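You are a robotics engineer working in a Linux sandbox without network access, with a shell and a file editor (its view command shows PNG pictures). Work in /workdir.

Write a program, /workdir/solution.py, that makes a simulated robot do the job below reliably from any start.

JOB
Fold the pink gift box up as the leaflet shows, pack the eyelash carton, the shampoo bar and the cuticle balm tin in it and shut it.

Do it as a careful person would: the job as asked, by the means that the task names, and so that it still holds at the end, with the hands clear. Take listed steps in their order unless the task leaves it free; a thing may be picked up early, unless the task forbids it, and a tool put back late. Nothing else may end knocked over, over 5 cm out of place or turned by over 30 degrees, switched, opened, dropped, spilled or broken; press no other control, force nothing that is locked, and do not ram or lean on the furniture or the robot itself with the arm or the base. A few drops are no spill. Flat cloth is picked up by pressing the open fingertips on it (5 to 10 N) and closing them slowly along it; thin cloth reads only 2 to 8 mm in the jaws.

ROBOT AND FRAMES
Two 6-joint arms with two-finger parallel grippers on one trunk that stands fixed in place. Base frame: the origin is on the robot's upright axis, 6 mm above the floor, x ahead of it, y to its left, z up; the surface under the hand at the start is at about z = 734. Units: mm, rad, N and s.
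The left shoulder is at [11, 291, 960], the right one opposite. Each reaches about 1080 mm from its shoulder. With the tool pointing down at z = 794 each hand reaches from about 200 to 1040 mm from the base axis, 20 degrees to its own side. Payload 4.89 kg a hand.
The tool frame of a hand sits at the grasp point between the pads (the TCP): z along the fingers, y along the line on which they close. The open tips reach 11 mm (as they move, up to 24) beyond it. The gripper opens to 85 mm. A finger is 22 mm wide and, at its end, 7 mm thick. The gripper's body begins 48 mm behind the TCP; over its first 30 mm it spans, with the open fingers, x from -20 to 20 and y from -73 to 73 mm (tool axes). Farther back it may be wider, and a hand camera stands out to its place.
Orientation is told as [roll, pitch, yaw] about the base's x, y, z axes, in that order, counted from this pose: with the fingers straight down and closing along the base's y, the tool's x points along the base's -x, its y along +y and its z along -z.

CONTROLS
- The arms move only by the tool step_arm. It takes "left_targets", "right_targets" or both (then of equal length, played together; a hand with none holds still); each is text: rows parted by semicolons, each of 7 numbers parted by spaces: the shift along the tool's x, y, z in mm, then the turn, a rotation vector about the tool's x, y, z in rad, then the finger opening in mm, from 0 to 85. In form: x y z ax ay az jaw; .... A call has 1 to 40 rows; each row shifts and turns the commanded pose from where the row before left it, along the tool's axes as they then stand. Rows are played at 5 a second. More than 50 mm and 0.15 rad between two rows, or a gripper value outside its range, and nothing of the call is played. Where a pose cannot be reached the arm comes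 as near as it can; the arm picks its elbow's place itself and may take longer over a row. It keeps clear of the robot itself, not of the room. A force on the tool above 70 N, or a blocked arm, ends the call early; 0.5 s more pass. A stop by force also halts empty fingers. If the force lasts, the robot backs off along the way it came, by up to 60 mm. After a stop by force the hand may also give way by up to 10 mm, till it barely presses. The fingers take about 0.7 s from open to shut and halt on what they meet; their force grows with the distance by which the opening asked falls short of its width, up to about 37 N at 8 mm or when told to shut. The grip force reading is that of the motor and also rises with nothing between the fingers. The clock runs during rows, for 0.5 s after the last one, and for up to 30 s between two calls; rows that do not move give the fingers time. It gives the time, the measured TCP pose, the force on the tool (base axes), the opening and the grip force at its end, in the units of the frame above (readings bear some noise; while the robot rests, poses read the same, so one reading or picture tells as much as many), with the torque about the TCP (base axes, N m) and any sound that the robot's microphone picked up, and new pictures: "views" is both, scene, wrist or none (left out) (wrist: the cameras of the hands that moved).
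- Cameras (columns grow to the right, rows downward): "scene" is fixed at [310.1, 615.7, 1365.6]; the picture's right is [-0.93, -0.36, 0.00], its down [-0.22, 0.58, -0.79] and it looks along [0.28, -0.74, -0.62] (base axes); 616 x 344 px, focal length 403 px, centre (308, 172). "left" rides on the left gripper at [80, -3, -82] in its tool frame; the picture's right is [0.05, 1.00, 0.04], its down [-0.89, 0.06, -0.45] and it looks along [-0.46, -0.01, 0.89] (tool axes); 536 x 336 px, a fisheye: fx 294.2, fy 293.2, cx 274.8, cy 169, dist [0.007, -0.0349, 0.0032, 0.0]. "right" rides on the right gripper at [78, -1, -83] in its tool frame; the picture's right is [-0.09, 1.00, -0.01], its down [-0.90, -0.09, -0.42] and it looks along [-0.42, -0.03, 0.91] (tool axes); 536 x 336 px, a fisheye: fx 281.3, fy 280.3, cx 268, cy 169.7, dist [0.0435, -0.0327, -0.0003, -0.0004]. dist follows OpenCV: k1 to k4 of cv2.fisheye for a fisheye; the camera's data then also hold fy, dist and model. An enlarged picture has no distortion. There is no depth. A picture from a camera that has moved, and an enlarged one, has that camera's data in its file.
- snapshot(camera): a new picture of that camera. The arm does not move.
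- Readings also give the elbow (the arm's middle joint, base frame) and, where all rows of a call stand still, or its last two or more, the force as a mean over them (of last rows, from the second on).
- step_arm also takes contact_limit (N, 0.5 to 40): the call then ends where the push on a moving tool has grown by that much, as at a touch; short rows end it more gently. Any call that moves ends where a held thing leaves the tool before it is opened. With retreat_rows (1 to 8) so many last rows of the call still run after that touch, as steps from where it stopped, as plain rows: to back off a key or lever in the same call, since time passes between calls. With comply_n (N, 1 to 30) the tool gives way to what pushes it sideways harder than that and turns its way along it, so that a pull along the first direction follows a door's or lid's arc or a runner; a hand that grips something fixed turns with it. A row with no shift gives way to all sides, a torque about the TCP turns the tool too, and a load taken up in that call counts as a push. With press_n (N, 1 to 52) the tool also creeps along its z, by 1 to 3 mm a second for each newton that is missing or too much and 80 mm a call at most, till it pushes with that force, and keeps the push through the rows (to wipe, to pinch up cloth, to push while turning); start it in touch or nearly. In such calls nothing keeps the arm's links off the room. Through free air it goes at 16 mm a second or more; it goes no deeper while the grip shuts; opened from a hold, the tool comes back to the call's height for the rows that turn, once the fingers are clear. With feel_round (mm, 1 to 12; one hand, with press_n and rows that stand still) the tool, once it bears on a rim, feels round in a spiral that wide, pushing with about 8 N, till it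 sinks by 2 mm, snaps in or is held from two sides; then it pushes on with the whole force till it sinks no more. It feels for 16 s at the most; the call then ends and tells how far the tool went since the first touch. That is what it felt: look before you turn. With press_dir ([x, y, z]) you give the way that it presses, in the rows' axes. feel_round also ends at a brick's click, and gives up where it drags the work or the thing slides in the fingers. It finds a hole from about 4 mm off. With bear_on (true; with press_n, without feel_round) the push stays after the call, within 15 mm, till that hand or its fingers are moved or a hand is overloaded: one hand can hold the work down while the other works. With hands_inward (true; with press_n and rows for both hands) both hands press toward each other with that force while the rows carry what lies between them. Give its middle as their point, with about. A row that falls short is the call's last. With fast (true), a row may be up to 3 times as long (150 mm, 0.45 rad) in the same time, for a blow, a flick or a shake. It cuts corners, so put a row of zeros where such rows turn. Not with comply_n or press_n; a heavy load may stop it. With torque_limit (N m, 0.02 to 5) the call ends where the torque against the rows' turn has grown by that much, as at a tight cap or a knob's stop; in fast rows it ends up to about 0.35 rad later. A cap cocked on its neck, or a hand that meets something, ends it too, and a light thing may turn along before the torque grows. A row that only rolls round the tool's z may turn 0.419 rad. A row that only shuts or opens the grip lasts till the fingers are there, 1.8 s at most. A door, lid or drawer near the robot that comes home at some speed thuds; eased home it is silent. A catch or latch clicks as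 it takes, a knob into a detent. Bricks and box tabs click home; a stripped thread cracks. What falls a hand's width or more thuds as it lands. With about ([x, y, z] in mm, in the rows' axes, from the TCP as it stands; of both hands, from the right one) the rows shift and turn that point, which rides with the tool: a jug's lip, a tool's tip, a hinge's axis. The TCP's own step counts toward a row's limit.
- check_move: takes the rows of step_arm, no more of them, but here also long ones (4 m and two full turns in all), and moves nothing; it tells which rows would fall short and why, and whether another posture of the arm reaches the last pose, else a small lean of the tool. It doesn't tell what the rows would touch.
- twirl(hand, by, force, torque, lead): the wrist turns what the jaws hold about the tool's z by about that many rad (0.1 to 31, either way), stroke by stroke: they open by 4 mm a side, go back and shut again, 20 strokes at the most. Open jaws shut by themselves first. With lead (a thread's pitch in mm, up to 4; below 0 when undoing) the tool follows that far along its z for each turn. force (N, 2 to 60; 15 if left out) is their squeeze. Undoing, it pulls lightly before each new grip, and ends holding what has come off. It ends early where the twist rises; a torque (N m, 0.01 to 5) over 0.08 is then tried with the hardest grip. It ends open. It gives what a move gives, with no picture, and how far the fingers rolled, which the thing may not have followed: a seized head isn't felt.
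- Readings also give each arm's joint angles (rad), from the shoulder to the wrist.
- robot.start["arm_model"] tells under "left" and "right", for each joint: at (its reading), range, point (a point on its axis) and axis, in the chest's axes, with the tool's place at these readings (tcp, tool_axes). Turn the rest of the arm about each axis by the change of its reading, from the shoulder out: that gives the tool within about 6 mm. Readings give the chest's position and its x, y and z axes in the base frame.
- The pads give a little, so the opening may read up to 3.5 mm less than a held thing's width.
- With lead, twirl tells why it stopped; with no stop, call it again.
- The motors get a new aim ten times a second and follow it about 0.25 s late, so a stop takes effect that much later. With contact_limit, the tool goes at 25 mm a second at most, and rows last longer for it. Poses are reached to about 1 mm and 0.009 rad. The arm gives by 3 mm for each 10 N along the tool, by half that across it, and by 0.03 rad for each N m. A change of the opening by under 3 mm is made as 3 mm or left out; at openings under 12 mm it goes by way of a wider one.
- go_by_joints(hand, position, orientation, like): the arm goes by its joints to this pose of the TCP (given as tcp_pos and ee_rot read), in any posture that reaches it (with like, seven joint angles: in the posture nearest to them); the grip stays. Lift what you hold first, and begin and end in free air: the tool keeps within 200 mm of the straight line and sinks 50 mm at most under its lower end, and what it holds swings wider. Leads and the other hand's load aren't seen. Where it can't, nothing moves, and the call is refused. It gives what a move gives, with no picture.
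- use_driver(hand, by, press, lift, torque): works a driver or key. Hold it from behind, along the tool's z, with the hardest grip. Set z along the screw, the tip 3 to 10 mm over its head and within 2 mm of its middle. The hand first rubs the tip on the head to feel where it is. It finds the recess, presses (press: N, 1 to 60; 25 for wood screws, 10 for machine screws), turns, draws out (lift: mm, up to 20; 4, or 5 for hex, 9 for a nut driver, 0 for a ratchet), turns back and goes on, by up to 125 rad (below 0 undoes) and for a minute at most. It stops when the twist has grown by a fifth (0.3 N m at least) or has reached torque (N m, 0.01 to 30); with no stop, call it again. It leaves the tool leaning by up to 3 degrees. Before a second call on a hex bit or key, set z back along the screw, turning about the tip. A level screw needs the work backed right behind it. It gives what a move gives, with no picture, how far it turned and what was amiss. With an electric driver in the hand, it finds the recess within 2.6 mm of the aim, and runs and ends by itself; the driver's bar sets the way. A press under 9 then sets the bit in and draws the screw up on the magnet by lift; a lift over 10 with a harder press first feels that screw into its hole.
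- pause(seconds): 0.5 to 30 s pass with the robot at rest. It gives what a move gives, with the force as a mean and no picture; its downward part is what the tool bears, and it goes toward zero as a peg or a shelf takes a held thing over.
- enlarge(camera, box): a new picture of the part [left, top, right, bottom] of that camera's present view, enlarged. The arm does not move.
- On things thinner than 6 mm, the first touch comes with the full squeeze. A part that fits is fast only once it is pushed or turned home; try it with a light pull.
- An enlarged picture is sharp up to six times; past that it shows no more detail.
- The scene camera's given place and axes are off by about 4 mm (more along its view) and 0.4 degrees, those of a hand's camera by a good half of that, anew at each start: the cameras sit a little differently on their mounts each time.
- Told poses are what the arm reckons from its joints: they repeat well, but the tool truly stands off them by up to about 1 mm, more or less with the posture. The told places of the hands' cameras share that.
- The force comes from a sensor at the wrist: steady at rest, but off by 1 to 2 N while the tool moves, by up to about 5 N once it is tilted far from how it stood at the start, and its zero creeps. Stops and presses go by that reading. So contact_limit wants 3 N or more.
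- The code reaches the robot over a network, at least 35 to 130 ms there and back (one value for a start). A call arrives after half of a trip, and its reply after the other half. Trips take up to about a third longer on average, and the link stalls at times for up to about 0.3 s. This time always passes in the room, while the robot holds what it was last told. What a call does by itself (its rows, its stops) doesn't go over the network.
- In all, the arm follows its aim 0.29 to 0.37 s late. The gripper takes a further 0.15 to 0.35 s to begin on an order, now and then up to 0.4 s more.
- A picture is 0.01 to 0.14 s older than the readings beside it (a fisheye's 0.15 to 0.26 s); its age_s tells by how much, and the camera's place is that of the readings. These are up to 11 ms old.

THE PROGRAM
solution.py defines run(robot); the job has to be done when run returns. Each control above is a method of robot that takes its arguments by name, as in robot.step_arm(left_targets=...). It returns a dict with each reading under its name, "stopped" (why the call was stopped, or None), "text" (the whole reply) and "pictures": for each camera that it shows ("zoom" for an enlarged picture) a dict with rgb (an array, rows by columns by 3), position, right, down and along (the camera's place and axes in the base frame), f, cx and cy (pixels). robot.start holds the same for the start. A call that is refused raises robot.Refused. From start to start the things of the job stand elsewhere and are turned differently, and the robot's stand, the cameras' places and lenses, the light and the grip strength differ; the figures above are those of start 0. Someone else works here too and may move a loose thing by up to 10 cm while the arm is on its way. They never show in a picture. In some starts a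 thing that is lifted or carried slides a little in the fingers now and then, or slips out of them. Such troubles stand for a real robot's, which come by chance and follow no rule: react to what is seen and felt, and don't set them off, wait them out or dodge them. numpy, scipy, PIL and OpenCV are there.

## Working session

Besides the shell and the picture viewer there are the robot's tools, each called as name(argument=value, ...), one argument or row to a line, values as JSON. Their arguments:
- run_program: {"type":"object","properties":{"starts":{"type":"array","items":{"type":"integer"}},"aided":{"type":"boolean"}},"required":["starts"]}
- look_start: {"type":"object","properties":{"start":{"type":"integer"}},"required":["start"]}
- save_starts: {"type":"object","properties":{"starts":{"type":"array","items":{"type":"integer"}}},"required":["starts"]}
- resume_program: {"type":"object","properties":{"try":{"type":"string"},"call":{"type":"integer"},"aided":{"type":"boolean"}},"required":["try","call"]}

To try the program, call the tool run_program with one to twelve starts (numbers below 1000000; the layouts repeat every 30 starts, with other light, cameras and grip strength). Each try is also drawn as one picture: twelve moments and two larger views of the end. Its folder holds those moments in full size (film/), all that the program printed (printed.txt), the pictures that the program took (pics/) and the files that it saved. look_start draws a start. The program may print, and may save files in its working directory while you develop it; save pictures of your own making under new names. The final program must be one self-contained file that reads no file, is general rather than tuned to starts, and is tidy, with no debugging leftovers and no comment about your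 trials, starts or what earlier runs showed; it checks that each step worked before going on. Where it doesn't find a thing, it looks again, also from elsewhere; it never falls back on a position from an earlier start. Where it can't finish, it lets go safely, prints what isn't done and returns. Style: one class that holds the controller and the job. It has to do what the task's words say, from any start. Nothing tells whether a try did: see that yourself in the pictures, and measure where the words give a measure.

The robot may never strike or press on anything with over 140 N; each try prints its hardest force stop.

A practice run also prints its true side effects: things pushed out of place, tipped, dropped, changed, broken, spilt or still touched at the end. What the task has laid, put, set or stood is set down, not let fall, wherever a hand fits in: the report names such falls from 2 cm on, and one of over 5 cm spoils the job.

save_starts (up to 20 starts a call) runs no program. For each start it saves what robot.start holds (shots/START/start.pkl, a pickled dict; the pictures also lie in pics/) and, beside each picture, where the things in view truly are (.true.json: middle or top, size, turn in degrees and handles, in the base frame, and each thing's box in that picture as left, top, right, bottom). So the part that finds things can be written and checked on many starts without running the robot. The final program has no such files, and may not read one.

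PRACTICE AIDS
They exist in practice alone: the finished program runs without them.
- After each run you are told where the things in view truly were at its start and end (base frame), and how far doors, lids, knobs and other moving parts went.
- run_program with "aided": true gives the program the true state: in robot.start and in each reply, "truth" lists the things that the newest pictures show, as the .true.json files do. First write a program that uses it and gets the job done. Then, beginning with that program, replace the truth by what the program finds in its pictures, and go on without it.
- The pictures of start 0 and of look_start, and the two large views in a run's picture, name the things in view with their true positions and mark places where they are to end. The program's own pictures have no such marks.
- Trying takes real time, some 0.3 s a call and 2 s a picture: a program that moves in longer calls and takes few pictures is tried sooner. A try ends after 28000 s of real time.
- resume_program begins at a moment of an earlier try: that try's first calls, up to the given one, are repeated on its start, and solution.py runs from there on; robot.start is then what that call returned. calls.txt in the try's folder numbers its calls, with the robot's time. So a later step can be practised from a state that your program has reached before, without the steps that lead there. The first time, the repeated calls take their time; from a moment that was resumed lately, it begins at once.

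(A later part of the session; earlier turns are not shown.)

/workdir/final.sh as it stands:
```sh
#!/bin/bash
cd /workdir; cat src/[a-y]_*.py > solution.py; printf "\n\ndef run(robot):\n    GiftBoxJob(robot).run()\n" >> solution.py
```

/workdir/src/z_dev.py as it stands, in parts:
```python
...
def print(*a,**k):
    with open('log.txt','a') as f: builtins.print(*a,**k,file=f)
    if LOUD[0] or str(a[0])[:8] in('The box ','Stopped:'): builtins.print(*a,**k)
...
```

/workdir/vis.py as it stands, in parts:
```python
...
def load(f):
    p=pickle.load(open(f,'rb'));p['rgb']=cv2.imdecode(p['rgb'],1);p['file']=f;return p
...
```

run_program(
  starts=[192022,195023,198024,201025,204027,207029],
)

```text
start 192022: the program ran to its end; ended at 984 s after 516 calls; force stops 0; side effects: none; picture: runs/085_start192022/film.png
truly, at the start (base frame, mm): pink gift box middle [625.0, 71.0, 751.0], turned -83.0 degrees; eyelash carton middle [550.0, -325.0, 763.0], turned -114.0 degrees; pink gift box inside top [629.0, 72.0, 752.0], turned -83.0 degrees; shampoo bar middle [486.0, -285.0, 765.0], turned 105.0 degrees; cuticle balm tin middle [445.0, -206.0, 764.0], turned -2.0 degrees; pink gift box front wall middle [542.0, 61.0, 751.0], turned to 0.0 degrees (shut 90.0, open 0.0); pink gift box left front ear middle [529.0, 174.0, 751.0], turned to -0.0 degrees (shut 90.0, open 0.0); pink gift box left outer wall middle [609.0, 193.0, 751.0], turned to -0.0 degrees (shut 90.0, open 0.0); pink gift box right front ear middle [558.0, -52.0, 751.0], turned to -0.0 degrees (shut 90.0, open 0.0); pink gift box left wall top middle [605.0, 226.0, 751.0], turned to 0.0 degrees (shut 90.0, open 0.0); pink gift box back wall middle [708.0, 82.0,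 751.0], turned to -0.0 degrees (shut 90.0, open 0.0); pink gift box right outer wall middle [640.0, -51.0, 751.0], turned to -0.0 degrees (shut 90.0, open 0.0); pink gift box left back ear middle [692.0, 194.0, 751.0], turned to 0.0 degrees (shut 90.0, open 0.0); pink gift box left inner wall middle [601.0, 258.0, 751.0], turned to 0.0 degrees (shut 90.0, open 0.0); pink gift box right wall top middle [644.0, -83.0, 751.0], turned to 0.0 degrees (shut 90.0, open 0.0); pink gift box right back ear middle [721.0, -31.0, 751.0], turned to 0.0 degrees (shut 90.0, open 0.0)
truly, at the end (base frame, mm): pink gift box middle [637.0, 72.0, 751.0], turned -86.0 degrees; eyelash carton middle [635.0, 70.0, 760.0], turned -87.0 degrees; pink gift box inside top [641.0, 72.0, 752.0], turned -86.0 degrees; shampoo bar middle [639.0, 47.0, 776.0], turned 4.0 degrees; cuticle balm tin middle [638.0, 102.0, 776.0], turned 27.0 degrees; pink gift box left wall top middle [631.0, 162.0, 810.0], turned to 92.8 degrees (shut 90.0, open 0.0); pink gift box right wall top middle [643.0, -18.0, 810.0], turned to 93.5 degrees (shut 90.0, open 0.0); pink gift box left front ear middle [600.0, 160.0, 779.0], turned to 89.5 degrees (shut 90.0, open 0.0); pink gift box right front ear middle [612.0, -20.0, 779.0], turned to 89.5 degrees (shut 90.0, open 0.0); pink gift box left outer wall middle [630.0, 165.0, 781.0], turned to 89.5 degrees (shut 90.0, open 0.0); pink gift box right outer wall middle [643.0, -22.0, 781.0], turned to 89.5 degrees (shut 90.0, open 0.0); pink gift box left inner wall middle [631.0, 158.0, 780.0], turned to 86.5 degrees (shut 90.0, open 0.0); pink gift box left lid wing middle [632.0, 153.0, 786.0], turned to 91.3 degrees (shut 90.0, open 0.0); pink gift box right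 inner wall middle [642.0, -14.0, 780.0], turned to 85.8 degrees (shut 90.0, open 0.0); pink gift box right lid wing middle [643.0, -9.0, 786.0], turned to 91.5 degrees (shut 90.0, open 0.0); pink gift box left back ear middle [660.0, 164.0, 778.0], turned to 89.5 degrees (shut 90.0, open 0.0)
truly, parts that move: pink gift box front wall turns from 90 (shut) to 0 (open) degrees: 0 at the start, 0 to 148.7 on the way, 89.2 at the end; pink gift box left front ear turns from 90 (shut) to 0 (open) degrees: -0 at the start, -35.2 to 153.2 on the way, 89.5 at the end; pink gift box left outer wall turns from 90 (shut) to 0 (open) degrees: -0 at the start, -0 to 90.5 on the way, 89.5 at the end; pink gift box right front ear turns from 90 (shut) to 0 (open) degrees: -0 at the start, -35.2 to 153.2 on the way, 89.5 at the end; pink gift box left wall top turns from 90 (shut) to 0 (open) degrees: 0 at the start, -0.4 to 98.8 on the way, 92.8 at the end; pink gift box back wall turns from 90 (shut) to 0 (open) degrees: -0 at the start, -0 to 146.2 on the way, 91.2 at the end; pink gift box right outer wall turns from 90 (shut) to 0 (open) degrees: -0 at the start, -0 to 90.5 on the way, 89.5 at the end; pink gift box left back ear turns from 90 (shut) to 0 (open) degrees: 0 at the start, -27.4 to 149.1 on the way, 89.5 at the end
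The box is folded, packed and shut.

start 195023: the program ran to its end; ended at 974 s after 530 calls; force stops 0; side effects: none; picture: runs/085_start195023/film.png
truly, at the start (base frame, mm): pink gift box middle [653.0, 197.0, 744.0], turned -81.0 degrees; eyelash carton middle [852.0, -146.0, 757.0], turned 149.0 degrees; pink gift box inside top [657.0, 198.0, 746.0], turned -81.0 degrees; shampoo bar middle [820.0, -222.0, 758.0], turned 145.0 degrees; cuticle balm tin middle [773.0, -283.0, 758.0], turned 132.0 degrees; pink gift box back wall middle [735.0, 210.0, 744.0], turned to -0.0 degrees (shut 90.0, open 0.0); pink gift box front wall middle [571.0, 183.0, 744.0], turned to 0.0 degrees (shut 90.0, open 0.0); pink gift box left outer wall middle [633.0, 318.0, 744.0], turned to -0.0 degrees (shut 90.0, open 0.0); pink gift box left back ear middle [715.0, 322.0, 744.0], turned to 0.0 degrees (shut 90.0, open 0.0); pink gift box left front ear middle [553.0, 296.0, 744.0], turned to -0.0 degrees (shut 90.0, open 0.0); pink gift box left wall top middle [627.0, 351.0, 744.0], turned to 0.0 degrees (shut 90.0, open 0.0); pink gift box right outer wall middle [673.0, 76.0, 744.0], turned to -0.0 degrees (shut 90.0, open 0.0); pink gift box right back ear middle [752.0, 98.0, 744.0], turned to 0.0 degrees (shut 90.0, open 0.0); pink gift box right front ear middle [590.0, 71.0, 744.0], turned to -0.0 degrees (shut 90.0, open 0.0); pink gift box lid middle [816.0, 224.0, 744.0], turned to -0.0 degrees (shut 90.0, open 0.0); pink gift box left inner wall middle [622.0, 382.0, 744.0], turned to 0.0 degrees (shut 90.0, open 0.0)
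truly, at the end (base frame, mm): pink gift box middle [666.0, 198.0, 744.0], turned -83.0 degrees; eyelash carton middle [667.0, 196.0, 754.0], turned -83.0 degrees; pink gift box inside top [670.0, 198.0, 746.0], turned -83.0 degrees; shampoo bar middle [671.0, 173.0, 770.0], turned -175.0 degrees; cuticle balm tin middle [665.0, 228.0, 770.0], turned -180.0 degrees; pink gift box left wall top middle [655.0, 287.0, 803.0], turned to 93.6 degrees (shut 90.0, open 0.0); pink gift box right wall top middle [677.0, 108.0, 803.0], turned to 93.1 degrees (shut 90.0, open 0.0); pink gift box left front ear middle [624.0, 284.0, 773.0], turned to 89.5 degrees (shut 90.0, open 0.0); pink gift box left outer wall middle [654.0, 291.0, 774.0], turned to 89.5 degrees (shut 90.0, open 0.0); pink gift box right front ear middle [646.0, 105.0, 773.0], turned to 89.5 degrees (shut 90.0, open 0.0); pink gift box right outer wall middle [677.0, 105.0, 774.0], turned to 89.5 degrees (shut 90.0, open 0.0); pink gift box left inner wall middle [655.0, 284.0, 774.0], turned to 85.7 degrees (shut 90.0, open 0.0); pink gift box left lid wing middle [657.0, 279.0, 780.0], turned to 92.2 degrees (shut 90.0, open 0.0); pink gift box right lid wing middle [676.0, 117.0, 780.0], turned to 90.9 degrees (shut 90.0, open 0.0); pink gift box right inner wall middle [676.0, 112.0, 774.0], turned to 86.2 degrees (shut 90.0, open 0.0); pink gift box left back ear middle [684.0, 291.0, 772.0], turned to 89.5 degrees (shut 90.0, open 0.0)
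truly, parts that move: pink gift box back wall turns from 90 (shut) to 0 (open) degrees: -0 at the start, -0 to 146.2 on the way, 91.1 at the end; pink gift box front wall turns from 90 (shut) to 0 (open) degrees: 0 at the start, 0 to 147.7 on the way, 89.3 at the end; pink gift box left outer wall turns from 90 (shut) to 0 (open) degrees: -0 at the start, -0 to 90.4 on the way, 89.5 at the end; pink gift box left back ear turns from 90 (shut) to 0 (open) degrees: 0 at the start, -27.1 to 147.5 on the way, 89.5 at the end; pink gift box left front ear turns from 90 (shut) to 0 (open) degrees: -0 at the start, -30.9 to 153.7 on the way, 89.5 at the end; pink gift box left wall top turns from 90 (shut) to 0 (open) degrees: 0 at the start, -0.1 to 98.2 on the way, 93.6 at the end; pink gift box right outer wall turns from 90 (shut) to 0 (open) degrees: -0 at the start, -0 to 90.4 on the way, 89.5 at the end; pink gift box right back ear turns from 90 (shut) to 0 (open) degrees: 0 at the start, -27.1 to 148.7 on the way, 89.5 at the end
The box is folded, packed and shut.

start 198024: the program ran to its end; ended at 993 s after 544 calls; force stops 0; side effects: none; picture: runs/085_start198024/film.png
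truly, at the start (base frame, mm): pink gift box middle [587.0, 320.0, 736.0], turned -87.0 degrees; eyelash carton middle [723.0, 57.0, 748.0], turned 105.0 degrees; pink gift box inside top [591.0, 321.0, 738.0], turned -87.0 degrees; shampoo bar middle [807.0, 71.0, 751.0], turned 160.0 degrees; cuticle balm tin middle [865.0, 143.0, 750.0], turned 15.0 degrees; pink gift box left front ear middle [499.0, 429.0, 736.0], turned to -0.0 degrees (shut 90.0, open 0.0); pink gift box left wall top middle [578.0, 476.0, 736.0], turned to 0.0 degrees (shut 90.0, open 0.0); pink gift box left outer wall middle [580.0, 443.0, 736.0], turned to -0.0 degrees (shut 90.0, open 0.0); pink gift box left inner wall middle [576.0, 508.0, 736.0], turned to 0.0 degrees (shut 90.0, open 0.0); pink gift box left back ear middle [663.0, 439.0, 736.0], turned to 0.0 degrees (shut 90.0, open 0.0); pink gift box front wall middle [504.0, 316.0, 736.0], turned to 0.0 degrees (shut 90.0, open 0.0); pink gift box back wall middle [671.0, 325.0, 736.0], turned to -0.0 degrees (shut 90.0, open 0.0); pink gift box right inner wall middle [598.0, 133.0, 736.0], turned to 0.0 degrees (shut 90.0, open 0.0); pink gift box left lid wing middle [747.0, 433.0, 736.0], turned to 0.0 degrees (shut 90.0, open 0.0); pink gift box right wall top middle [596.0, 165.0, 736.0], turned to 0.0 degrees (shut 90.0, open 0.0); pink gift box right front ear middle [512.0, 202.0, 736.0], turned to -0.0 degrees (shut 90.0, open 0.0)
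truly, at the end (base frame, mm): pink gift box middle [600.0, 322.0, 736.0], turned -88.0 degrees; eyelash carton middle [601.0, 321.0, 745.0], turned 93.0 degrees; pink gift box inside top [604.0, 322.0, 738.0], turned -88.0 degrees; shampoo bar middle [602.0, 297.0, 763.0], turned -178.0 degrees; cuticle balm tin middle [602.0, 352.0, 762.0], turned 38.0 degrees; pink gift box left wall top middle [596.0, 412.0, 795.0], turned to 93.7 degrees (shut 90.0, open 0.0); pink gift box right wall top middle [603.0, 232.0, 795.0], turned to 92.0 degrees (shut 90.0, open 0.0); pink gift box left front ear middle [566.0, 411.0, 765.0], turned to 89.5 degrees (shut 90.0, open 0.0); pink gift box left outer wall middle [596.0, 416.0, 766.0], turned to 89.5 degrees (shut 90.0, open 0.0); pink gift box right front ear middle [572.0, 231.0, 765.0], turned to 89.5 degrees (shut 90.0, open 0.0); pink gift box right outer wall middle [603.0, 229.0, 766.0], turned to 89.5 degrees (shut 90.0, open 0.0); pink gift box left inner wall middle [597.0, 408.0, 766.0], turned to 85.6 degrees (shut 90.0, open 0.0); pink gift box left lid wing middle [598.0, 403.0, 772.0], turned to 92.2 degrees (shut 90.0, open 0.0); pink gift box right lid wing middle [604.0, 240.0, 771.0], turned to 90.1 degrees (shut 90.0, open 0.0); pink gift box right inner wall middle [603.0, 236.0, 766.0], turned to 87.3 degrees (shut 90.0, open 0.0); pink gift box left back ear middle [626.0, 413.0, 764.0], turned to 89.5 degrees (shut 90.0, open 0.0)
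truly, parts that move: pink gift box left front ear turns from 90 (shut) to 0 (open) degrees: -0 at the start, -43.6 to 152.4 on the way, 89.5 at the end; pink gift box left wall top turns from 90 (shut) to 0 (open) degrees: 0 at the start, -0.2 to 98.9 on the way, 93.7 at the end; pink gift box left outer wall turns from 90 (shut) to 0 (open) degrees: -0 at the start, -0 to 90.4 on the way, 89.5 at the end; pink gift box left inner wall turns from 90 (shut) to 0 (open) degrees: 0 at the start, 0 to 109.7 on the way, 85.6 at the end; pink gift box left back ear turns from 90 (shut) to 0 (open) degrees: 0 at the start, -27.9 to 148.7 on the way, 89.5 at the end; pink gift box front wall turns from 90 (shut) to 0 (open) degrees: 0 at the start, 0 to 150.7 on the way, 89.3 at the end; pink gift box back wall turns from 90 (shut) to 0 (open) degrees: -0 at the start, -0 to 147 on the way, 91.1 at the end; pink gift box right inner wall turns from 90 (shut) to 0 (open) degrees: 0 at the start, 0 to 110.3 on the way, 87.3 at the end
The box is folded, packed and shut.

start 201025: the program ran to its end; ended at 1074 s after 552 calls; force stops 0; side effects: none; picture: runs/085_start201025/film.png
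truly, at the start (base frame, mm): pink gift box middle [505.0, 137.0, 734.0], turned -50.0 degrees; eyelash carton middle [634.0, -328.0, 747.0], turned 109.0 degrees; pink gift box inside top [508.0, 139.0, 736.0], turned -50.0 degrees; shampoo bar middle [565.0, -347.0, 749.0], turned -66.0 degrees; cuticle balm tin middle [502.0, -397.0, 747.0], turned 67.0 degrees; pink gift box right back ear middle [641.0, 103.0, 734.0], turned to 0.0 degrees (shut 90.0, open 0.0); pink gift box right lid wing middle [699.0, 165.0, 734.0], turned to 0.0 degrees (shut 90.0, open 0.0); pink gift box back wall middle [569.0, 191.0, 734.0], turned to -0.0 degrees (shut 90.0, open 0.0); pink gift box lid middle [631.0, 244.0, 734.0], turned to -0.0 degrees (shut 90.0, open 0.0); pink gift box right outer wall middle [585.0, 43.0, 734.0], turned to -0.0 degrees (shut 90.0, open 0.0); pink gift box right wall top middle [606.0, 18.0, 734.0], turned to 0.0 degrees (shut 90.0, open 0.0); pink gift box right inner wall middle [627.0, -7.0, 734.0], turned to 0.0 degrees (shut 90.0, open 0.0); pink gift box tuck flap middle [691.0, 295.0, 734.0], turned to -0.0 degrees (shut 90.0, open 0.0); pink gift box right front ear middle [516.0, -3.0, 734.0], turned to -0.0 degrees (shut 90.0, open 0.0); pink gift box left back ear middle [494.0, 277.0, 734.0], turned to 0.0 degrees (shut 90.0, open 0.0); pink gift box left lid wing middle [564.0, 323.0, 734.0], turned to 0.0 degrees (shut 90.0, open 0.0)
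truly, at the end (base frame, mm): pink gift box middle [609.0, 126.0, 734.0], turned -53.0 degrees; eyelash carton middle [609.0, 126.0, 744.0], turned -53.0 degrees; pink gift box inside top [613.0, 128.0, 736.0], turned -53.0 degrees; shampoo bar middle [626.0, 108.0, 762.0], turned 37.0 degrees; cuticle balm tin middle [597.0, 155.0, 760.0], turned 149.0 degrees; pink gift box left wall top middle [555.0, 198.0, 793.0], turned to 92.7 degrees (shut 90.0, open 0.0); pink gift box right wall top middle [664.0, 54.0, 793.0], turned to 93.6 degrees (shut 90.0, open 0.0); pink gift box left front ear middle [531.0, 179.0, 763.0], turned to 89.5 degrees (shut 90.0, open 0.0); pink gift box right front ear middle [640.0, 35.0, 763.0], turned to 89.5 degrees (shut 90.0, open 0.0); pink gift box left outer wall middle [553.0, 200.0, 764.0], turned to 89.5 degrees (shut 90.0, open 0.0); pink gift box right outer wall middle [666.0, 51.0, 764.0], turned to 89.5 degrees (shut 90.0, open 0.0); pink gift box left inner wall middle [557.0, 195.0, 764.0], turned to 86.6 degrees (shut 90.0, open 0.0); pink gift box left lid wing middle [561.0, 191.0, 769.0], turned to 91.4 degrees (shut 90.0, open 0.0); pink gift box right inner wall middle [662.0, 57.0, 764.0], turned to 85.7 degrees (shut 90.0, open 0.0); pink gift box right lid wing middle [659.0, 61.0, 769.0], turned to 91.7 degrees (shut 90.0, open 0.0); pink gift box left back ear middle [579.0, 215.0, 762.0], turned to 89.5 degrees (shut 90.0, open 0.0)
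truly, parts that move: pink gift box right back ear turns from 90 (shut) to 0 (open) degrees: 0 at the start, -27.9 to 150.1 on the way, 89.5 at the end; pink gift box right lid wing turns from 90 (shut) to 0 (open) degrees: 0 at the start, 0 to 155.1 on the way, 91.7 at the end; pink gift box back wall turns from 90 (shut) to 0 (open) degrees: -0 at the start, -0 to 146.7 on the way, 91 at the end; pink gift box lid turns from 90 (shut) to 0 (open) degrees: -0 at the start, -50.7 to 91.5 on the way, 91.5 at the end; pink gift box right outer wall turns from 90 (shut) to 0 (open) degrees: -0 at the start, -0 to 90.5 on the way, 89.5 at the end; pink gift box right wall top turns from 90 (shut) to 0 (open) degrees: 0 at the start, -0.4 to 99.1 on the way, 93.6 at the end; pink gift box right inner wall turns from 90 (shut) to 0 (open) degrees: 0 at the start, 0 to 108.3 on the way, 85.7 at the end; pink gift box tuck flap turns from 90 (shut) to 0 (open) degrees: -0 at the start, -0.1 to 108.3 on the way, 88 at the end
The box is folded, packed and shut.

start 204027: the program ran to its end; ended at 1002 s after 535 calls; force stops 0; side effects: none; picture: runs/085_start204027/film.png
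truly, at the start (base frame, mm): pink gift box middle [588.0, 344.0, 738.0], turned -107.0 degrees; eyelash carton middle [721.0, -68.0, 751.0], turned 90.0 degrees; pink gift box inside top [592.0, 343.0, 739.0], turned -107.0 degrees; shampoo bar middle [636.0, -59.0, 752.0], turned 80.0 degrees; cuticle balm tin middle [543.0, -3.0, 751.0], turned 58.0 degrees; gift goods board middle [637.0, -37.0, 740.0], turned -105.0 degrees; pink gift box left outer wall middle [625.0, 462.0, 738.0], turned to -0.0 degrees (shut 90.0, open 0.0); pink gift box right inner wall middle [532.0, 165.0, 738.0], turned to 0.0 degrees (shut 90.0, open 0.0); pink gift box left wall top middle [634.0, 493.0, 738.0], turned to 0.0 degrees (shut 90.0, open 0.0); pink gift box left inner wall middle [644.0, 524.0, 738.0], turned to 0.0 degrees (shut 90.0, open 0.0); pink gift box left back ear middle [700.0, 428.0, 738.0], turned to 0.0 degrees (shut 90.0, open 0.0); pink gift box left front ear middle [543.0, 477.0, 738.0], turned to -0.0 degrees (shut 90.0, open 0.0); pink gift box right wall top middle [541.0, 196.0, 738.0], turned to 0.0 degrees (shut 90.0, open 0.0); pink gift box back wall middle [668.0, 319.0, 738.0], turned to -0.0 degrees (shut 90.0, open 0.0); pink gift box left lid wing middle [777.0, 394.0, 738.0], turned to 0.0 degrees (shut 90.0, open 0.0); pink gift box front wall middle [508.0, 369.0, 738.0], turned to 0.0 degrees (shut 90.0, open 0.0)
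truly, at the end (base frame, mm): pink gift box middle [599.0, 345.0, 738.0], turned -110.0 degrees; eyelash carton middle [601.0, 347.0, 747.0], turned 71.0 degrees; pink gift box inside top [602.0, 343.0, 739.0], turned -110.0 degrees; shampoo bar middle [588.0, 322.0, 765.0], turned -20.0 degrees; cuticle balm tin middle [615.0, 373.0, 763.0], turned 52.0 degrees; pink gift box right wall top middle [567.0, 260.0, 797.0], turned to 92.3 degrees (shut 90.0, open 0.0); pink gift box left wall top middle [630.0, 429.0, 797.0], turned to 93.5 degrees (shut 90.0, open 0.0); pink gift box right front ear middle [539.0, 271.0, 766.0], turned to 89.5 degrees (shut 90.0, open 0.0); pink gift box left front ear middle [601.0, 440.0, 766.0], turned to 89.5 degrees (shut 90.0, open 0.0); pink gift box right outer wall middle [566.0, 257.0, 768.0], turned to 89.5 degrees (shut 90.0, open 0.0); pink gift box left outer wall middle [631.0, 433.0, 768.0], turned to 89.5 degrees (shut 90.0, open 0.0); pink gift box right lid wing middle [571.0, 268.0, 773.0], turned to 90.8 degrees (shut 90.0, open 0.0); pink gift box right inner wall middle [569.0, 264.0, 768.0], turned to 87.0 degrees (shut 90.0, open 0.0); pink gift box left inner wall middle [629.0, 426.0, 768.0], turned to 85.8 degrees (shut 90.0, open 0.0); pink gift box left lid wing middle [628.0, 420.0, 773.0], turned to 93.8 degrees (shut 90.0, open 0.0); pink gift box right back ear middle [595.0, 250.0, 766.0], turned to 89.5 degrees (shut 90.0, open 0.0)
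truly, parts that move: pink gift box left outer wall turns from 90 (shut) to 0 (open) degrees: -0 at the start, -0 to 90.4 on the way, 89.5 at the end; pink gift box right inner wall turns from 90 (shut) to 0 (open) degrees: 0 at the start, 0 to 109.6 on the way, 87 at the end; pink gift box left wall top turns from 90 (shut) to 0 (open) degrees: 0 at the start, -0.2 to 98.5 on the way, 93.5 at the end; pink gift box left inner wall turns from 90 (shut) to 0 (open) degrees: 0 at the start, 0 to 109.8 on the way, 85.8 at the end; pink gift box left back ear turns from 90 (shut) to 0 (open) degrees: 0 at the start, -27.9 to 149.3 on the way, 89.5 at the end; pink gift box left front ear turns from 90 (shut) to 0 (open) degrees: -0 at the start, -37.1 to 152.1 on the way, 89.5 at the end; pink gift box right wall top turns from 90 (shut) to 0 (open) degrees: 0 at the start, 0 to 99.1 on the way, 92.3 at the end; pink gift box back wall turns from 90 (shut) to 0 (open) degrees: -0 at the start, -0 to 146.9 on the way, 91.1 at the end
The box is folded, packed and shut.

start 207029: the program ran to its end; ended at 997 s after 521 calls; force stops 0; side effects: none; picture: runs/085_start207029/film.png
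truly, at the start (base frame, mm): pink gift box middle [668.0, -26.0, 734.0], turned -91.0 degrees; eyelash carton middle [532.0, -505.0, 746.0], turned -33.0 degrees; pink gift box inside top [672.0, -26.0, 735.0], turned -91.0 degrees; shampoo bar middle [606.0, -449.0, 748.0], turned -69.0 degrees; cuticle balm tin middle [671.0, -437.0, 747.0], turned 165.0 degrees; gift goods board middle [604.0, -461.0, 735.0], turned 121.0 degrees; pink gift box front wall middle [585.0, -24.0, 734.0], turned to 0.0 degrees (shut 90.0, open 0.0); pink gift box left front ear middle [589.0, 89.0, 734.0], turned to -0.0 degrees (shut 90.0, open 0.0); pink gift box right front ear middle [584.0, -138.0, 734.0], turned to -0.0 degrees (shut 90.0, open 0.0); pink gift box left outer wall middle [671.0, 97.0, 734.0], turned to -0.0 degrees (shut 90.0, open 0.0); pink gift box left wall top middle [672.0, 129.0, 734.0], turned to 0.0 degrees (shut 90.0, open 0.0); pink gift box right outer wall middle [665.0, -149.0, 734.0], turned to -0.0 degrees (shut 90.0, open 0.0); pink gift box back wall middle [752.0, -28.0, 734.0], turned to -0.0 degrees (shut 90.0, open 0.0); pink gift box left inner wall middle [673.0, 162.0, 734.0], turned to 0.0 degrees (shut 90.0, open 0.0); pink gift box right wall top middle [665.0, -182.0, 734.0], turned to 0.0 degrees (shut 90.0, open 0.0); pink gift box left back ear middle [753.0, 85.0, 734.0], turned to 0.0 degrees (shut 90.0, open 0.0)
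truly, at the end (base frame, mm): pink gift box middle [681.0, -27.0, 734.0], turned -88.0 degrees; eyelash carton middle [680.0, -31.0, 743.0], turned 92.0 degrees; pink gift box inside top [685.0, -27.0, 735.0], turned -88.0 degrees; shampoo bar middle [682.0, -52.0, 761.0], turned 1.0 degrees; cuticle balm tin middle [684.0, 4.0, 760.0], turned -136.0 degrees; pink gift box right wall top middle [685.0, -117.0, 793.0], turned to 93.1 degrees (shut 90.0, open 0.0); pink gift box left wall top middle [678.0, 63.0, 793.0], turned to 89.8 degrees (shut 90.0, open 0.0); pink gift box right front ear middle [654.0, -118.0, 762.0], turned to 89.5 degrees (shut 90.0, open 0.0); pink gift box left front ear middle [647.0, 62.0, 762.0], turned to 89.5 degrees (shut 90.0, open 0.0); pink gift box right outer wall middle [685.0, -120.0, 763.0], turned to 89.5 degrees (shut 90.0, open 0.0); pink gift box left outer wall middle [678.0, 67.0, 763.0], turned to 89.5 degrees (shut 90.0, open 0.0); pink gift box right inner wall middle [684.0, -113.0, 763.0], turned to 86.2 degrees (shut 90.0, open 0.0); pink gift box left inner wall middle [678.0, 60.0, 764.0], turned to 89.5 degrees (shut 90.0, open 0.0); pink gift box right lid wing middle [685.0, -108.0, 769.0], turned to 93.0 degrees (shut 90.0, open 0.0); pink gift box left lid wing middle [679.0, 54.0, 769.0], turned to 92.0 degrees (shut 90.0, open 0.0); pink gift box right back ear middle [714.0, -116.0, 761.0], turned to 89.5 degrees (shut 90.0, open 0.0)
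truly, parts that move: pink gift box front wall turns from 90 (shut) to 0 (open) degrees: 0 at the start, 0 to 147.3 on the way, 89.3 at the end; pink gift box left front ear turns from 90 (shut) to 0 (open) degrees: -0 at the start, -29 to 151.7 on the way, 89.5 at the end; pink gift box right front ear turns from 90 (shut) to 0 (open) degrees: -0 at the start, -29 to 152.8 on the way, 89.5 at the end; pink gift box left outer wall turns from 90 (shut) to 0 (open) degrees: -0 at the start, -0 to 90.4 on the way, 89.5 at the end; pink gift box left wall top turns from 90 (shut) to 0 (open) degrees: 0 at the start, -0.3 to 98.6 on the way, 89.8 at the end; pink gift box right outer wall turns from 90 (shut) to 0 (open) degrees: -0 at the start, -0 to 90.4 on the way, 89.5 at the end; pink gift box back wall turns from 90 (shut) to 0 (open) degrees: -0 at the start, -0 to 145.6 on the way, 91.1 at the end; pink gift box left inner wall turns from 90 (shut) to 0 (open) degrees: 0 at the start, 0 to 110.8 on the way, 89.5 at the end
The box is folded, packed and shut.
```

```bash
cd /workdir && python3 - <<'P'
import glob,json
from PIL import Image, ImageDraw
runs=sorted(glob.glob('runs/08[45]_start*'))
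W=210
sheet=Image.new('RGB',(W*9,W*4))
odd=[]
for i,r in enumerate(runs):
    p=sorted(glob.glob(r+'/pics/*_zoom.png'))
    for j,k in enumerate((-7,-2)):
        im=Image.open(p[k]).convert('RGB');w,h=im.size
        im=im.crop((w*.2,h*.12,w*.8,h*.72)).resize((W,W))
        ImageDraw.Draw(im).text((4,4),r[-6:],fill=(0,0,255))
        sheet.paste(im,(i%9*W,(i//9*2+j)*W))
    s=''.join({'step_arm':'m','pause':'p','enlarge':'E','snapshot':'S'}[l.split()[3].strip(':,')] for l in open(r+'/calls.txt') if len(l.split())>3 and l.split()[0].isdigit())
    low=[q for q in p if (lambda j:(j.get('position') or j['camera']['position'])[2])(json.load(open(q[:-3]+'json')))<905]
    print(r[-6:],len(low),'|',' '.join(str(len(x)) for x in s.split('pE')))
    if len(low)!=6: odd.append((r,low))
sheet.save('/tmp/end084.png')
W=160
sheet=Image.new('RGB',(W*max(len(l) for _,l in odd),W*len(odd)))
for i,(r,low) in enumerate(odd):
    for k,q in enumerate(low):
        im=Image.open(q).convert('RGB').resize((W,W))
        ImageDraw.Draw(im).text((2,2),r[-6:]+' '+q[-12:-9],fill=(255,0,0))
        sheet.paste(im,(k*W,i*W))
sheet.save('/tmp/held084.png')
P
awk 'NF>4' runs/084_start177013/calls.txt | head; cmp solution.py runs/085_start207029/solution.py && echo "final file = tested file"
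```

```text
156000 6 | 1 1 1 2 1 1 7 1 16 1 8 1 8 1 5 1 9 1 6 1 9 1 6 1 24 1 6 1 30 1 7 1 16 1 13 1 7 1 16 1 9 1 11 1 6 1 11 1 7 1 5 1 2 1 1 1 1 1 7 6 1 1 1 2 1 1 1 7 7 1 1 1 2 1 1 1 7 7 1 1 1 6 1 11 1 3
159002 6 | 1 1 1 2 1 1 7 1 16 1 9 1 8 1 5 1 9 1 6 1 9 1 7 1 24 1 6 1 30 1 7 1 14 1 13 1 7 1 16 1 10 1 11 1 6 1 11 1 7 1 7 1 6 1 2 1 1 1 1 1 7 6 1 2 1 1 1 1 1 1 1 1 1 1 1 1 1 1 1 1 1 1 1 1 1 1 2 1 1 1 7 7 1 1 1 2 1 1 1 1 1 7 7 1 1 1 6 1 11 1 3
162004 9 | 1 1 1 2 1 1 8 1 16 1 9 1 8 1 5 1 9 1 6 1 9 1 24 1 7 1 14 1 7 1 30 1 7 1 16 1 13 1 7 1 14 1 9 1 11 1 7 1 11 1 7 1 6 1 2 1 1 1 1 1 12 1 1 1 9 4 1 1 1 7 6 1 1 1 2 1 1 1 1 1 1 1 1 1 7 7 1 1 1 2 1 1 1 7 6 1 1 1 7 1 11 1 3
165006 6 | 1 1 1 2 1 1 7 1 16 1 8 1 8 1 5 1 9 1 6 1 9 1 6 1 24 1 6 1 30 1 7 1 16 1 13 1 7 1 14 1 9 1 11 1 5 1 11 1 6 1 7 1 5 1 2 1 1 1 1 1 7 6 1 1 1 2 1 1 1 7 6 1 1 1 2 1 1 1 1 1 7 7 1 1 1 6 1 11 1 3
168008 6 | 1 1 1 2 1 1 8 1 16 1 9 1 8 1 5 1 9 1 6 1 9 1 24 1 7 1 30 1 7 1 14 1 13 1 7 1 12 1 9 1 11 1 6 1 11 1 7 1 6 1 2 1 1 1 1 1 7 6 1 1 1 2 1 1 1 7 6 1 1 1 2 1 1 1 7 7 1 1 1 6 1 11 1 3
171009 7 | 1 1 1 2 1 1 7 1 16 1 8 1 8 1 5 1 9 1 6 1 9 1 7 1 24 1 6 1 30 1 7 1 16 1 12 1 7 1 14 1 9 1 11 1 6 1 11 1 7 1 5 1 2 1 1 1 1 1 11 7 1 1 1 2 1 1 1 7 7 1 1 1 2 1 1 1 2 1 1 1 7 7 1 1 1 6 1 11 1 3
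174011 6 | 1 1 1 2 1 1 8 1 16 1 9 1 8 1 5 1 9 1 6 1 9 1 25 1 7 1 30 1 7 1 20 1 12 1 7 1 18 1 8 1 11 1 6 1 11 1 7 1 5 1 2 1 1 1 1 1 7 6 1 1 1 2 1 1 1 7 6 1 1 1 2 1 1 1 7 7 1 1 1 7 1 11 1 3
177013 8 | 1 1 1 2 1 1 7 1 16 1 5 1 2 1 9 1 8 1 5 1 9 1 6 1 9 1 25 1 8 1 30 1 7 1 14 1 12 1 7 1 15 1 9 1 11 1 7 1 11 1 7 1 5 1 2 1 1 1 1 1 9 4 1 1 1 7 6 1 1 1 2 1 1 1 1 1 1 1 1 1 7 7 1 1 1 2 1 1 1 1 1 7 7 1 1 1 7 1 11 1 3
180015 6 | 1 1 1 2 1 1 7 1 16 1 8 1 8 1 5 1 9 1 6 1 9 1 6 1 24 1 6 1 30 1 7 1 14 1 13 1 7 1 12 1 9 1 11 1 6 1 11 1 7 1 6 1 2 1 1 1 1 1 7 6 1 1 1 2 1 1 1 7 7 1 1 1 2 1 1 1 7 6 1 1 1 6 1 11 1 3
183016 7 | 1 1 1 2 1 1 8 1 16 1 8 1 8 1 5 1 9 1 6 1 9 1 24 1 6 1 30 1 7 1 12 1 12 1 7 1 16 1 8 1 11 1 6 1 11 1 7 1 5 1 2 1 1 1 1 1 7 7 1 1 1 2 1 1 1 2 1 1 1 7 7 1 1 1 2 1 1 1 1 1 7 7 1 1 1 6 1 13 1 3
186018 6 | 1 1 1 2 1 1 8 1 16 1 9 1 8 1 5 1 9 1 6 1 9 1 25 1 7 1 30 1 7 1 14 1 12 1 7 1 14 1 9 1 11 1 6 1 11 1 7 1 5 1 2 1 1 1 1 1 7 6 1 1 1 2 1 1 1 7 7 1 1 1 2 1 1 1 1 1 7 7 1 1 1 7 1 11 1 3
189019 6 | 1 1 1 2 1 1 9 1 16 1 9 1 8 1 5 1 9 1 6 1 9 1 25 1 8 1 30 1 7 1 20 1 12 1 7 1 18 1 9 1 11 1 7 1 11 1 7 1 6 1 2 1 1 1 1 1 7 7 1 1 1 2 1 1 1 7 7 1 1 1 2 1 1 1 7 7 1 1 1 7 1 13 1 3
192022 6 | 1 1 1 2 1 1 8 1 16 1 8 1 8 1 5 1 9 1 6 1 9 1 25 1 6 1 30 1 7 1 14 1 12 1 7 1 12 1 9 1 11 1 6 1 11 1 7 1 5 1 2 1 1 1 1 1 7 6 1 1 1 2 1 1 1 7 7 1 1 1 2 1 1 1 7 6 1 1 1 6 1 13 1 3
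195023 7 | 1 1 1 2 1 1 8 1 16 1 9 1 8 1 5 1 9 1 6 1 9 1 25 1 7 1 30 1 7 1 12 1 12 1 7 1 14 1 9 1 11 1 6 1 11 1 7 1 5 1 2 1 1 1 1 1 7 6 1 1 1 2 1 1 1 7 7 1 1 1 2 1 1 1 2 1 1 1 7 6 1 1 1 7 1 11 1 3
198024 7 | 1 1 1 2 1 1 8 1 16 1 9 1 8 1 5 1 9 1 6 1 9 1 25 1 7 1 30 1 7 1 16 1 12 1 7 1 18 1 8 1 11 1 7 1 11 1 7 1 5 1 2 1 1 1 1 1 7 6 1 1 1 2 1 1 1 2 1 1 1 7 7 1 1 1 2 1 1 1 1 1 7 6 1 1 1 7 1 11 1 3
201025 6 | 1 1 1 5 1 1 10 1 19 1 9 1 2 1 8 1 8 1 5 1 9 1 6 1 9 1 24 1 6 1 30 1 7 1 16 1 12 1 7 1 14 1 9 1 11 1 7 1 11 1 7 1 5 1 2 1 1 1 1 1 7 7 1 1 1 2 1 1 1 7 7 1 1 1 2 1 1 1 7 7 1 1 1 7 1 13 1 3
204027 6 | 1 1 1 2 1 1 9 1 16 1 9 1 8 1 5 1 9 1 6 1 9 1 25 1 8 1 30 1 7 1 16 1 12 1 7 1 18 1 9 1 11 1 7 1 11 1 7 1 5 1 2 1 1 1 1 1 7 6 1 1 1 2 1 1 1 7 6 1 1 1 2 1 1 1 1 1 7 6 1 1 1 7 1 13 1 3
207029 6 | 1 1 1 2 1 1 8 1 16 1 8 1 8 1 5 1 9 1 7 1 9 1 24 1 7 1 30 1 7 1 12 1 12 1 7 1 14 1 9 1 11 1 7 1 11 1 7 1 6 1 2 1 1 1 1 1 7 8 1 1 1 2 1 1 1 7 7 1 1 1 2 1 1 1 7 6 1 1 1 6 1 13 1 3
final file = tested file
```

View /tmp/end084.png

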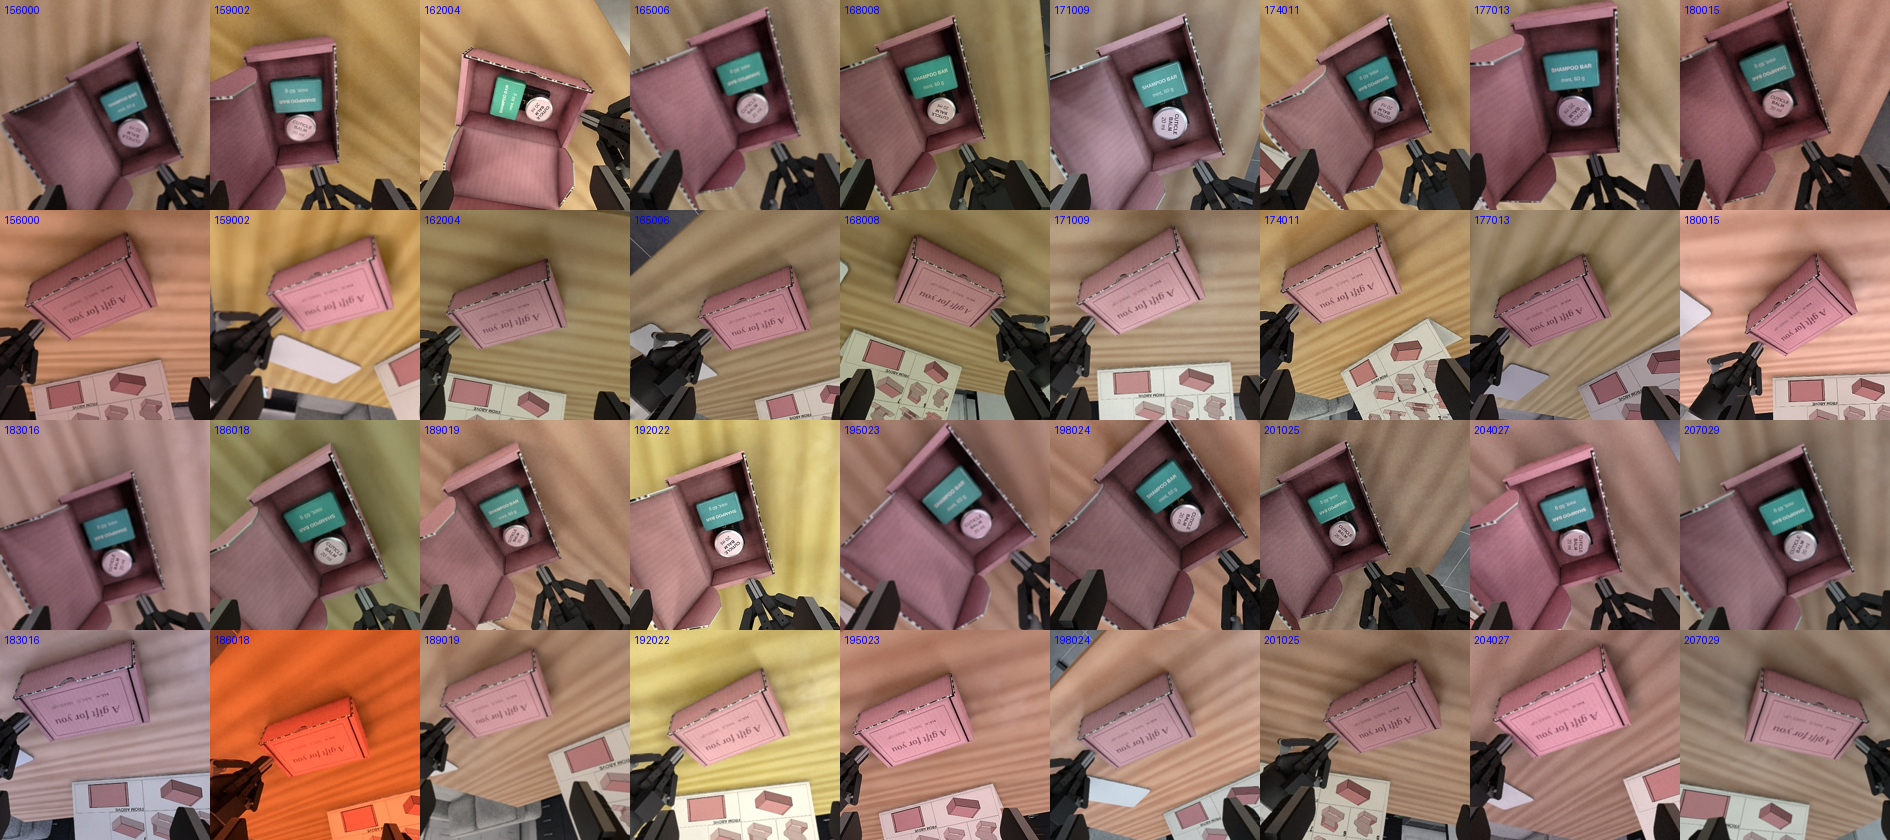

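View /tmp/held084.png

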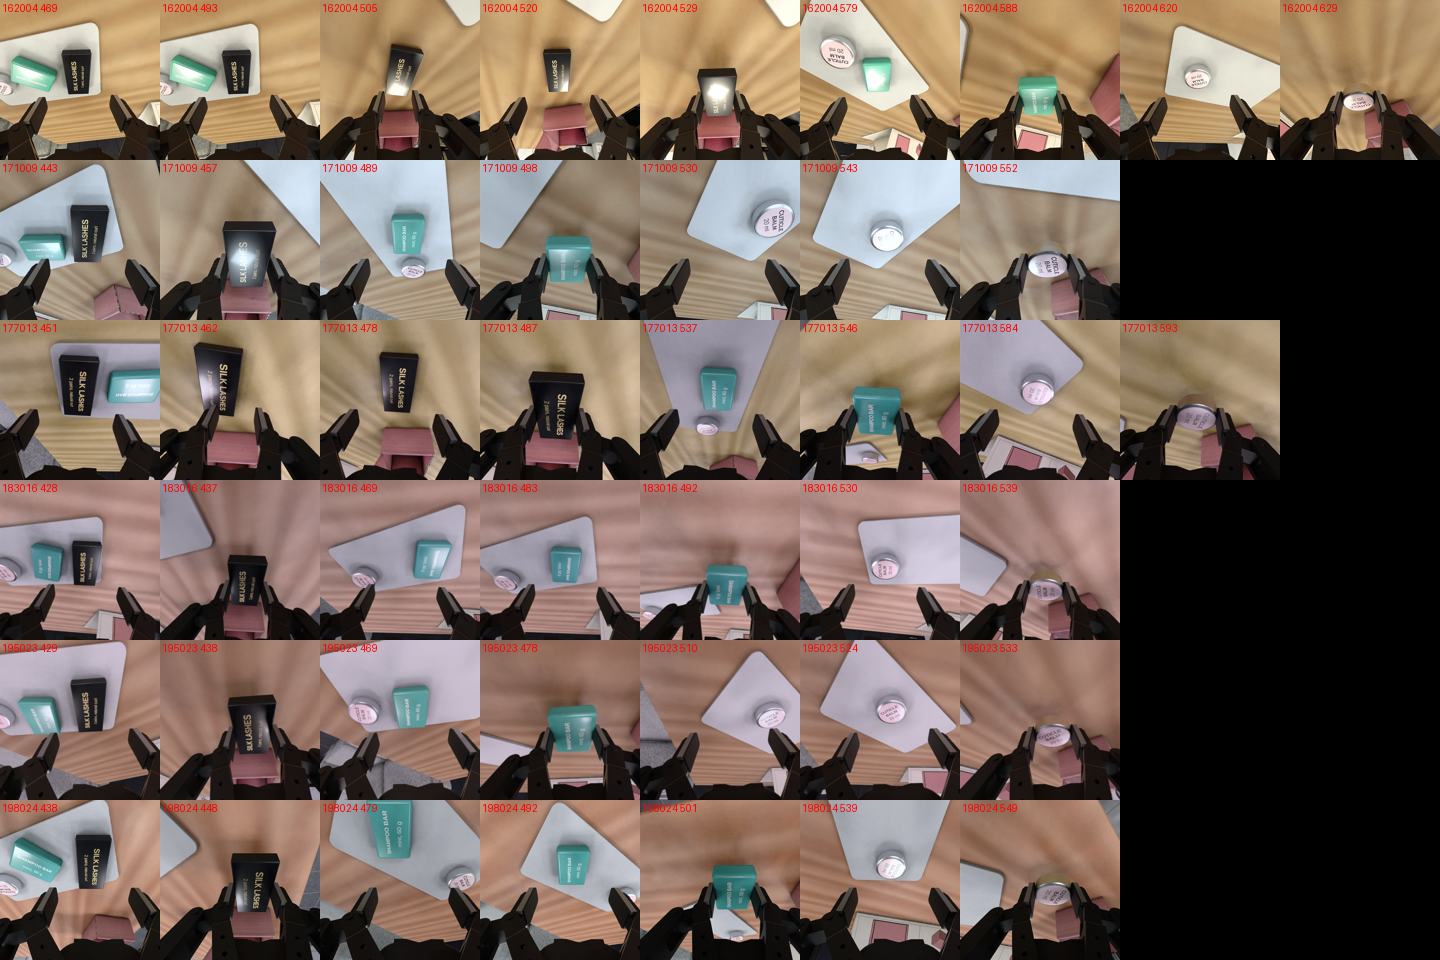

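```bash
cd /workdir && python3 - <<'P'
for r,n in (('084_start177013',15),('085_start192022',12)):
    L=[l.split() for l in open('runs/%s/calls.txt'%r) if l.split() and l.split()[0].isdigit() and len(l.split())>3]
    seg=[];out=[]
    for i,l in enumerate(L):
        if l[3]=='step_arm': seg.append('%s:%.1f'%(l[0],float(l[1])-float(L[i-1][1])))
        else:
            if len(seg)==n: out.append(seg)
            seg=[]
    for o in out: print(r,*o)
P
cat > solution.py <<'P'
def run(robot):
    print([l[:260] for l in robot.start['text'].split('\n') if 'stop' in l or 'heard' in l or 'tcp_pos' in l or 'contact_force' in l or 'width' in l])
P
```

```text
084_start177013 284:5.0 285:4.7 286:3.5 287:0.9 288:0.9 289:1.5 290:1.6 291:1.5 292:0.8 293:0.8 294:1.8 295:1.5 296:1.7 297:1.1 298:2.4
085_start192022 236:4.0 237:2.5 238:1.3 239:1.3 240:2.7 241:2.0 242:2.0 243:2.7 244:2.7 245:1.5 246:0.9 247:2.8
085_start192022 265:3.9 266:4.7 267:2.9 268:1.5 269:1.3 270:1.6 271:1.5 272:1.7 273:1.5 274:1.7 275:1.3 276:1.9
```

resume_program(
  try="084_start177013",
  call=292,
)

```text
start 177013: the program ran to its end; ended at 593 s after 0 calls; force stops 1, the hardest at 70 N; side effects: gift box is still touched; gift box right side is still touched; gift box right inner is still touched; gift box front is still touched; picture: runs/086_start177013/film.png
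truly, at the start (base frame, mm): pink gift box middle [414.0, 444.0, 737.0], turned -111.0 degrees; eyelash carton middle [671.0, -71.0, 751.0], turned 4.0 degrees; pink gift box inside top [417.0, 443.0, 739.0], turned -111.0 degrees; shampoo bar middle [653.0, 6.0, 752.0], turned -80.0 degrees; cuticle balm tin middle [657.0, 106.0, 752.0], turned 27.0 degrees; pink gift box left back ear middle [531.0, 521.0, 737.0], turned to 0.0 degrees (shut 90.0, open 0.0); pink gift box left wall top middle [470.0, 589.0, 737.0], turned to 0.0 degrees (shut 90.0, open 0.0); pink gift box left outer wall middle [458.0, 559.0, 737.0], turned to -0.0 degrees (shut 90.0, open 0.0); pink gift box left inner wall middle [481.0, 620.0, 737.0], turned to 0.0 degrees (shut 90.0, open 0.0); pink gift box left lid wing middle [606.0, 481.0, 737.0], turned to 0.0 degrees (shut 90.0, open 0.0); pink gift box back wall middle [492.0, 414.0, 737.0], turned to -0.0 degrees (shut 90.0, open 0.0); gift goods board middle [668.0, 15.0, 739.0], turned -174.0 degrees; pink gift box left front ear middle [378.0, 580.0, 737.0], turned to -0.0 degrees (shut 90.0, open 0.0); pink gift box lid middle [568.0, 385.0, 737.0], turned to -0.0 degrees (shut 90.0, open 0.0); pink gift box front wall middle [336.0, 474.0, 737.0], turned to 0.0 degrees (shut 90.0, open 0.0); pink gift box tuck flap middle [641.0, 356.0, 737.0], turned to -0.0 degrees (shut 90.0, open 0.0)
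truly, at the end (base frame, mm): pink gift box middle [518.0, 397.0, 737.0], turned -110.0 degrees; eyelash carton middle [671.0, -71.0, 751.0], turned 4.0 degrees; pink gift box inside top [522.0, 395.0, 739.0], turned -110.0 degrees; shampoo bar middle [653.0, 6.0, 752.0], turned -80.0 degrees; cuticle balm tin middle [657.0, 106.0, 752.0], turned 27.0 degrees; pink gift box right inner wall middle [488.0, 315.0, 770.0], turned to 109.4 degrees (shut 90.0, open 0.0); pink gift box right outer wall middle [486.0, 309.0, 767.0], turned to 90.1 degrees (shut 90.0, open 0.0); pink gift box right wall top middle [487.0, 312.0, 798.0], turned to 70.8 degrees (shut 90.0, open 0.0); pink gift box right front ear middle [457.0, 323.0, 767.0], turned to 89.6 degrees (shut 90.0, open 0.0); pink gift box right back ear middle [517.0, 301.0, 767.0], turned to 89.6 degrees (shut 90.0, open 0.0); pink gift box left inner wall middle [547.0, 478.0, 767.0], turned to 85.6 degrees (shut 90.0, open 0.0); pink gift box left outer wall middle [550.0, 484.0, 767.0], turned to 89.5 degrees (shut 90.0, open 0.0); pink gift box left front ear middle [519.0, 492.0, 767.0], turned to 89.4 degrees (shut 90.0, open 0.0); pink gift box left wall top middle [549.0, 481.0, 796.0], turned to 93.7 degrees (shut 90.0, open 0.0); pink gift box left back ear middle [579.0, 470.0, 767.0], turned to 89.4 degrees (shut 90.0, open 0.0); pink gift box front wall middle [465.0, 416.0, 767.0], turned to 86.4 degrees (shut 90.0, open 0.0)
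truly, parts that move: pink gift box left back ear turns from 90 (shut) to 0 (open) degrees: 0 at the start, -24.5 to 148.1 on the way, 89.4 at the end; pink gift box left wall top turns from 90 (shut) to 0 (open) degrees: 0 at the start, -0.3 to 97.6 on the way, 93.7 at the end; pink gift box left outer wall turns from 90 (shut) to 0 (open) degrees: -0 at the start, -0 to 90.5 on the way, 89.5 at the end; pink gift box left inner wall turns from 90 (shut) to 0 (open) degrees: 0 at the start, 0 to 108.3 on the way, 85.6 at the end; pink gift box left lid wing turns from 90 (shut) to 0 (open) degrees: 0 at the start, 0 to 1.3 on the way, 1.2 at the end; pink gift box back wall turns from 90 (shut) to 0 (open) degrees: -0 at the start, -0 to 145.3 on the way, 88 at the end; pink gift box left front ear turns from 90 (shut) to 0 (open) degrees: -0 at the start, -34.2 to 153.4 on the way, 89.4 at the end; pink gift box lid turns from 90 (shut) to 0 (open) degrees: -0 at the start, -5.1 to 47.1 on the way, 5.4 at the end
['left_tcp_pos: [528.8, 430.8, 764.9]', 'left_contact_force: [1.9, 1.6, 2.4]', 'left_gripper_width: 0.0', 'right_tcp_pos: [481.4, 314.0, 781.6]', 'right_contact_force: [-1.8, -2.0, 2.8]', 'right_gripper_width: 9.2', 'stops so far: 1, the hardest at 70 N', 'stopped in row 1 (left hand): the force on the tool passed its limit at 70 N (the readings are from after the stop); the commanded pose is now the measured one']
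```

```bash
cd /workdir && ./final.sh && cmp solution.py runs/085_start207029/solution.py && cmp solution.py runs/083_start120014/solution.py && echo "final file = tested file" && tail -4 solution.py
```

```text
final file = tested file


def run(robot):
    GiftBoxJob(robot).run()
```

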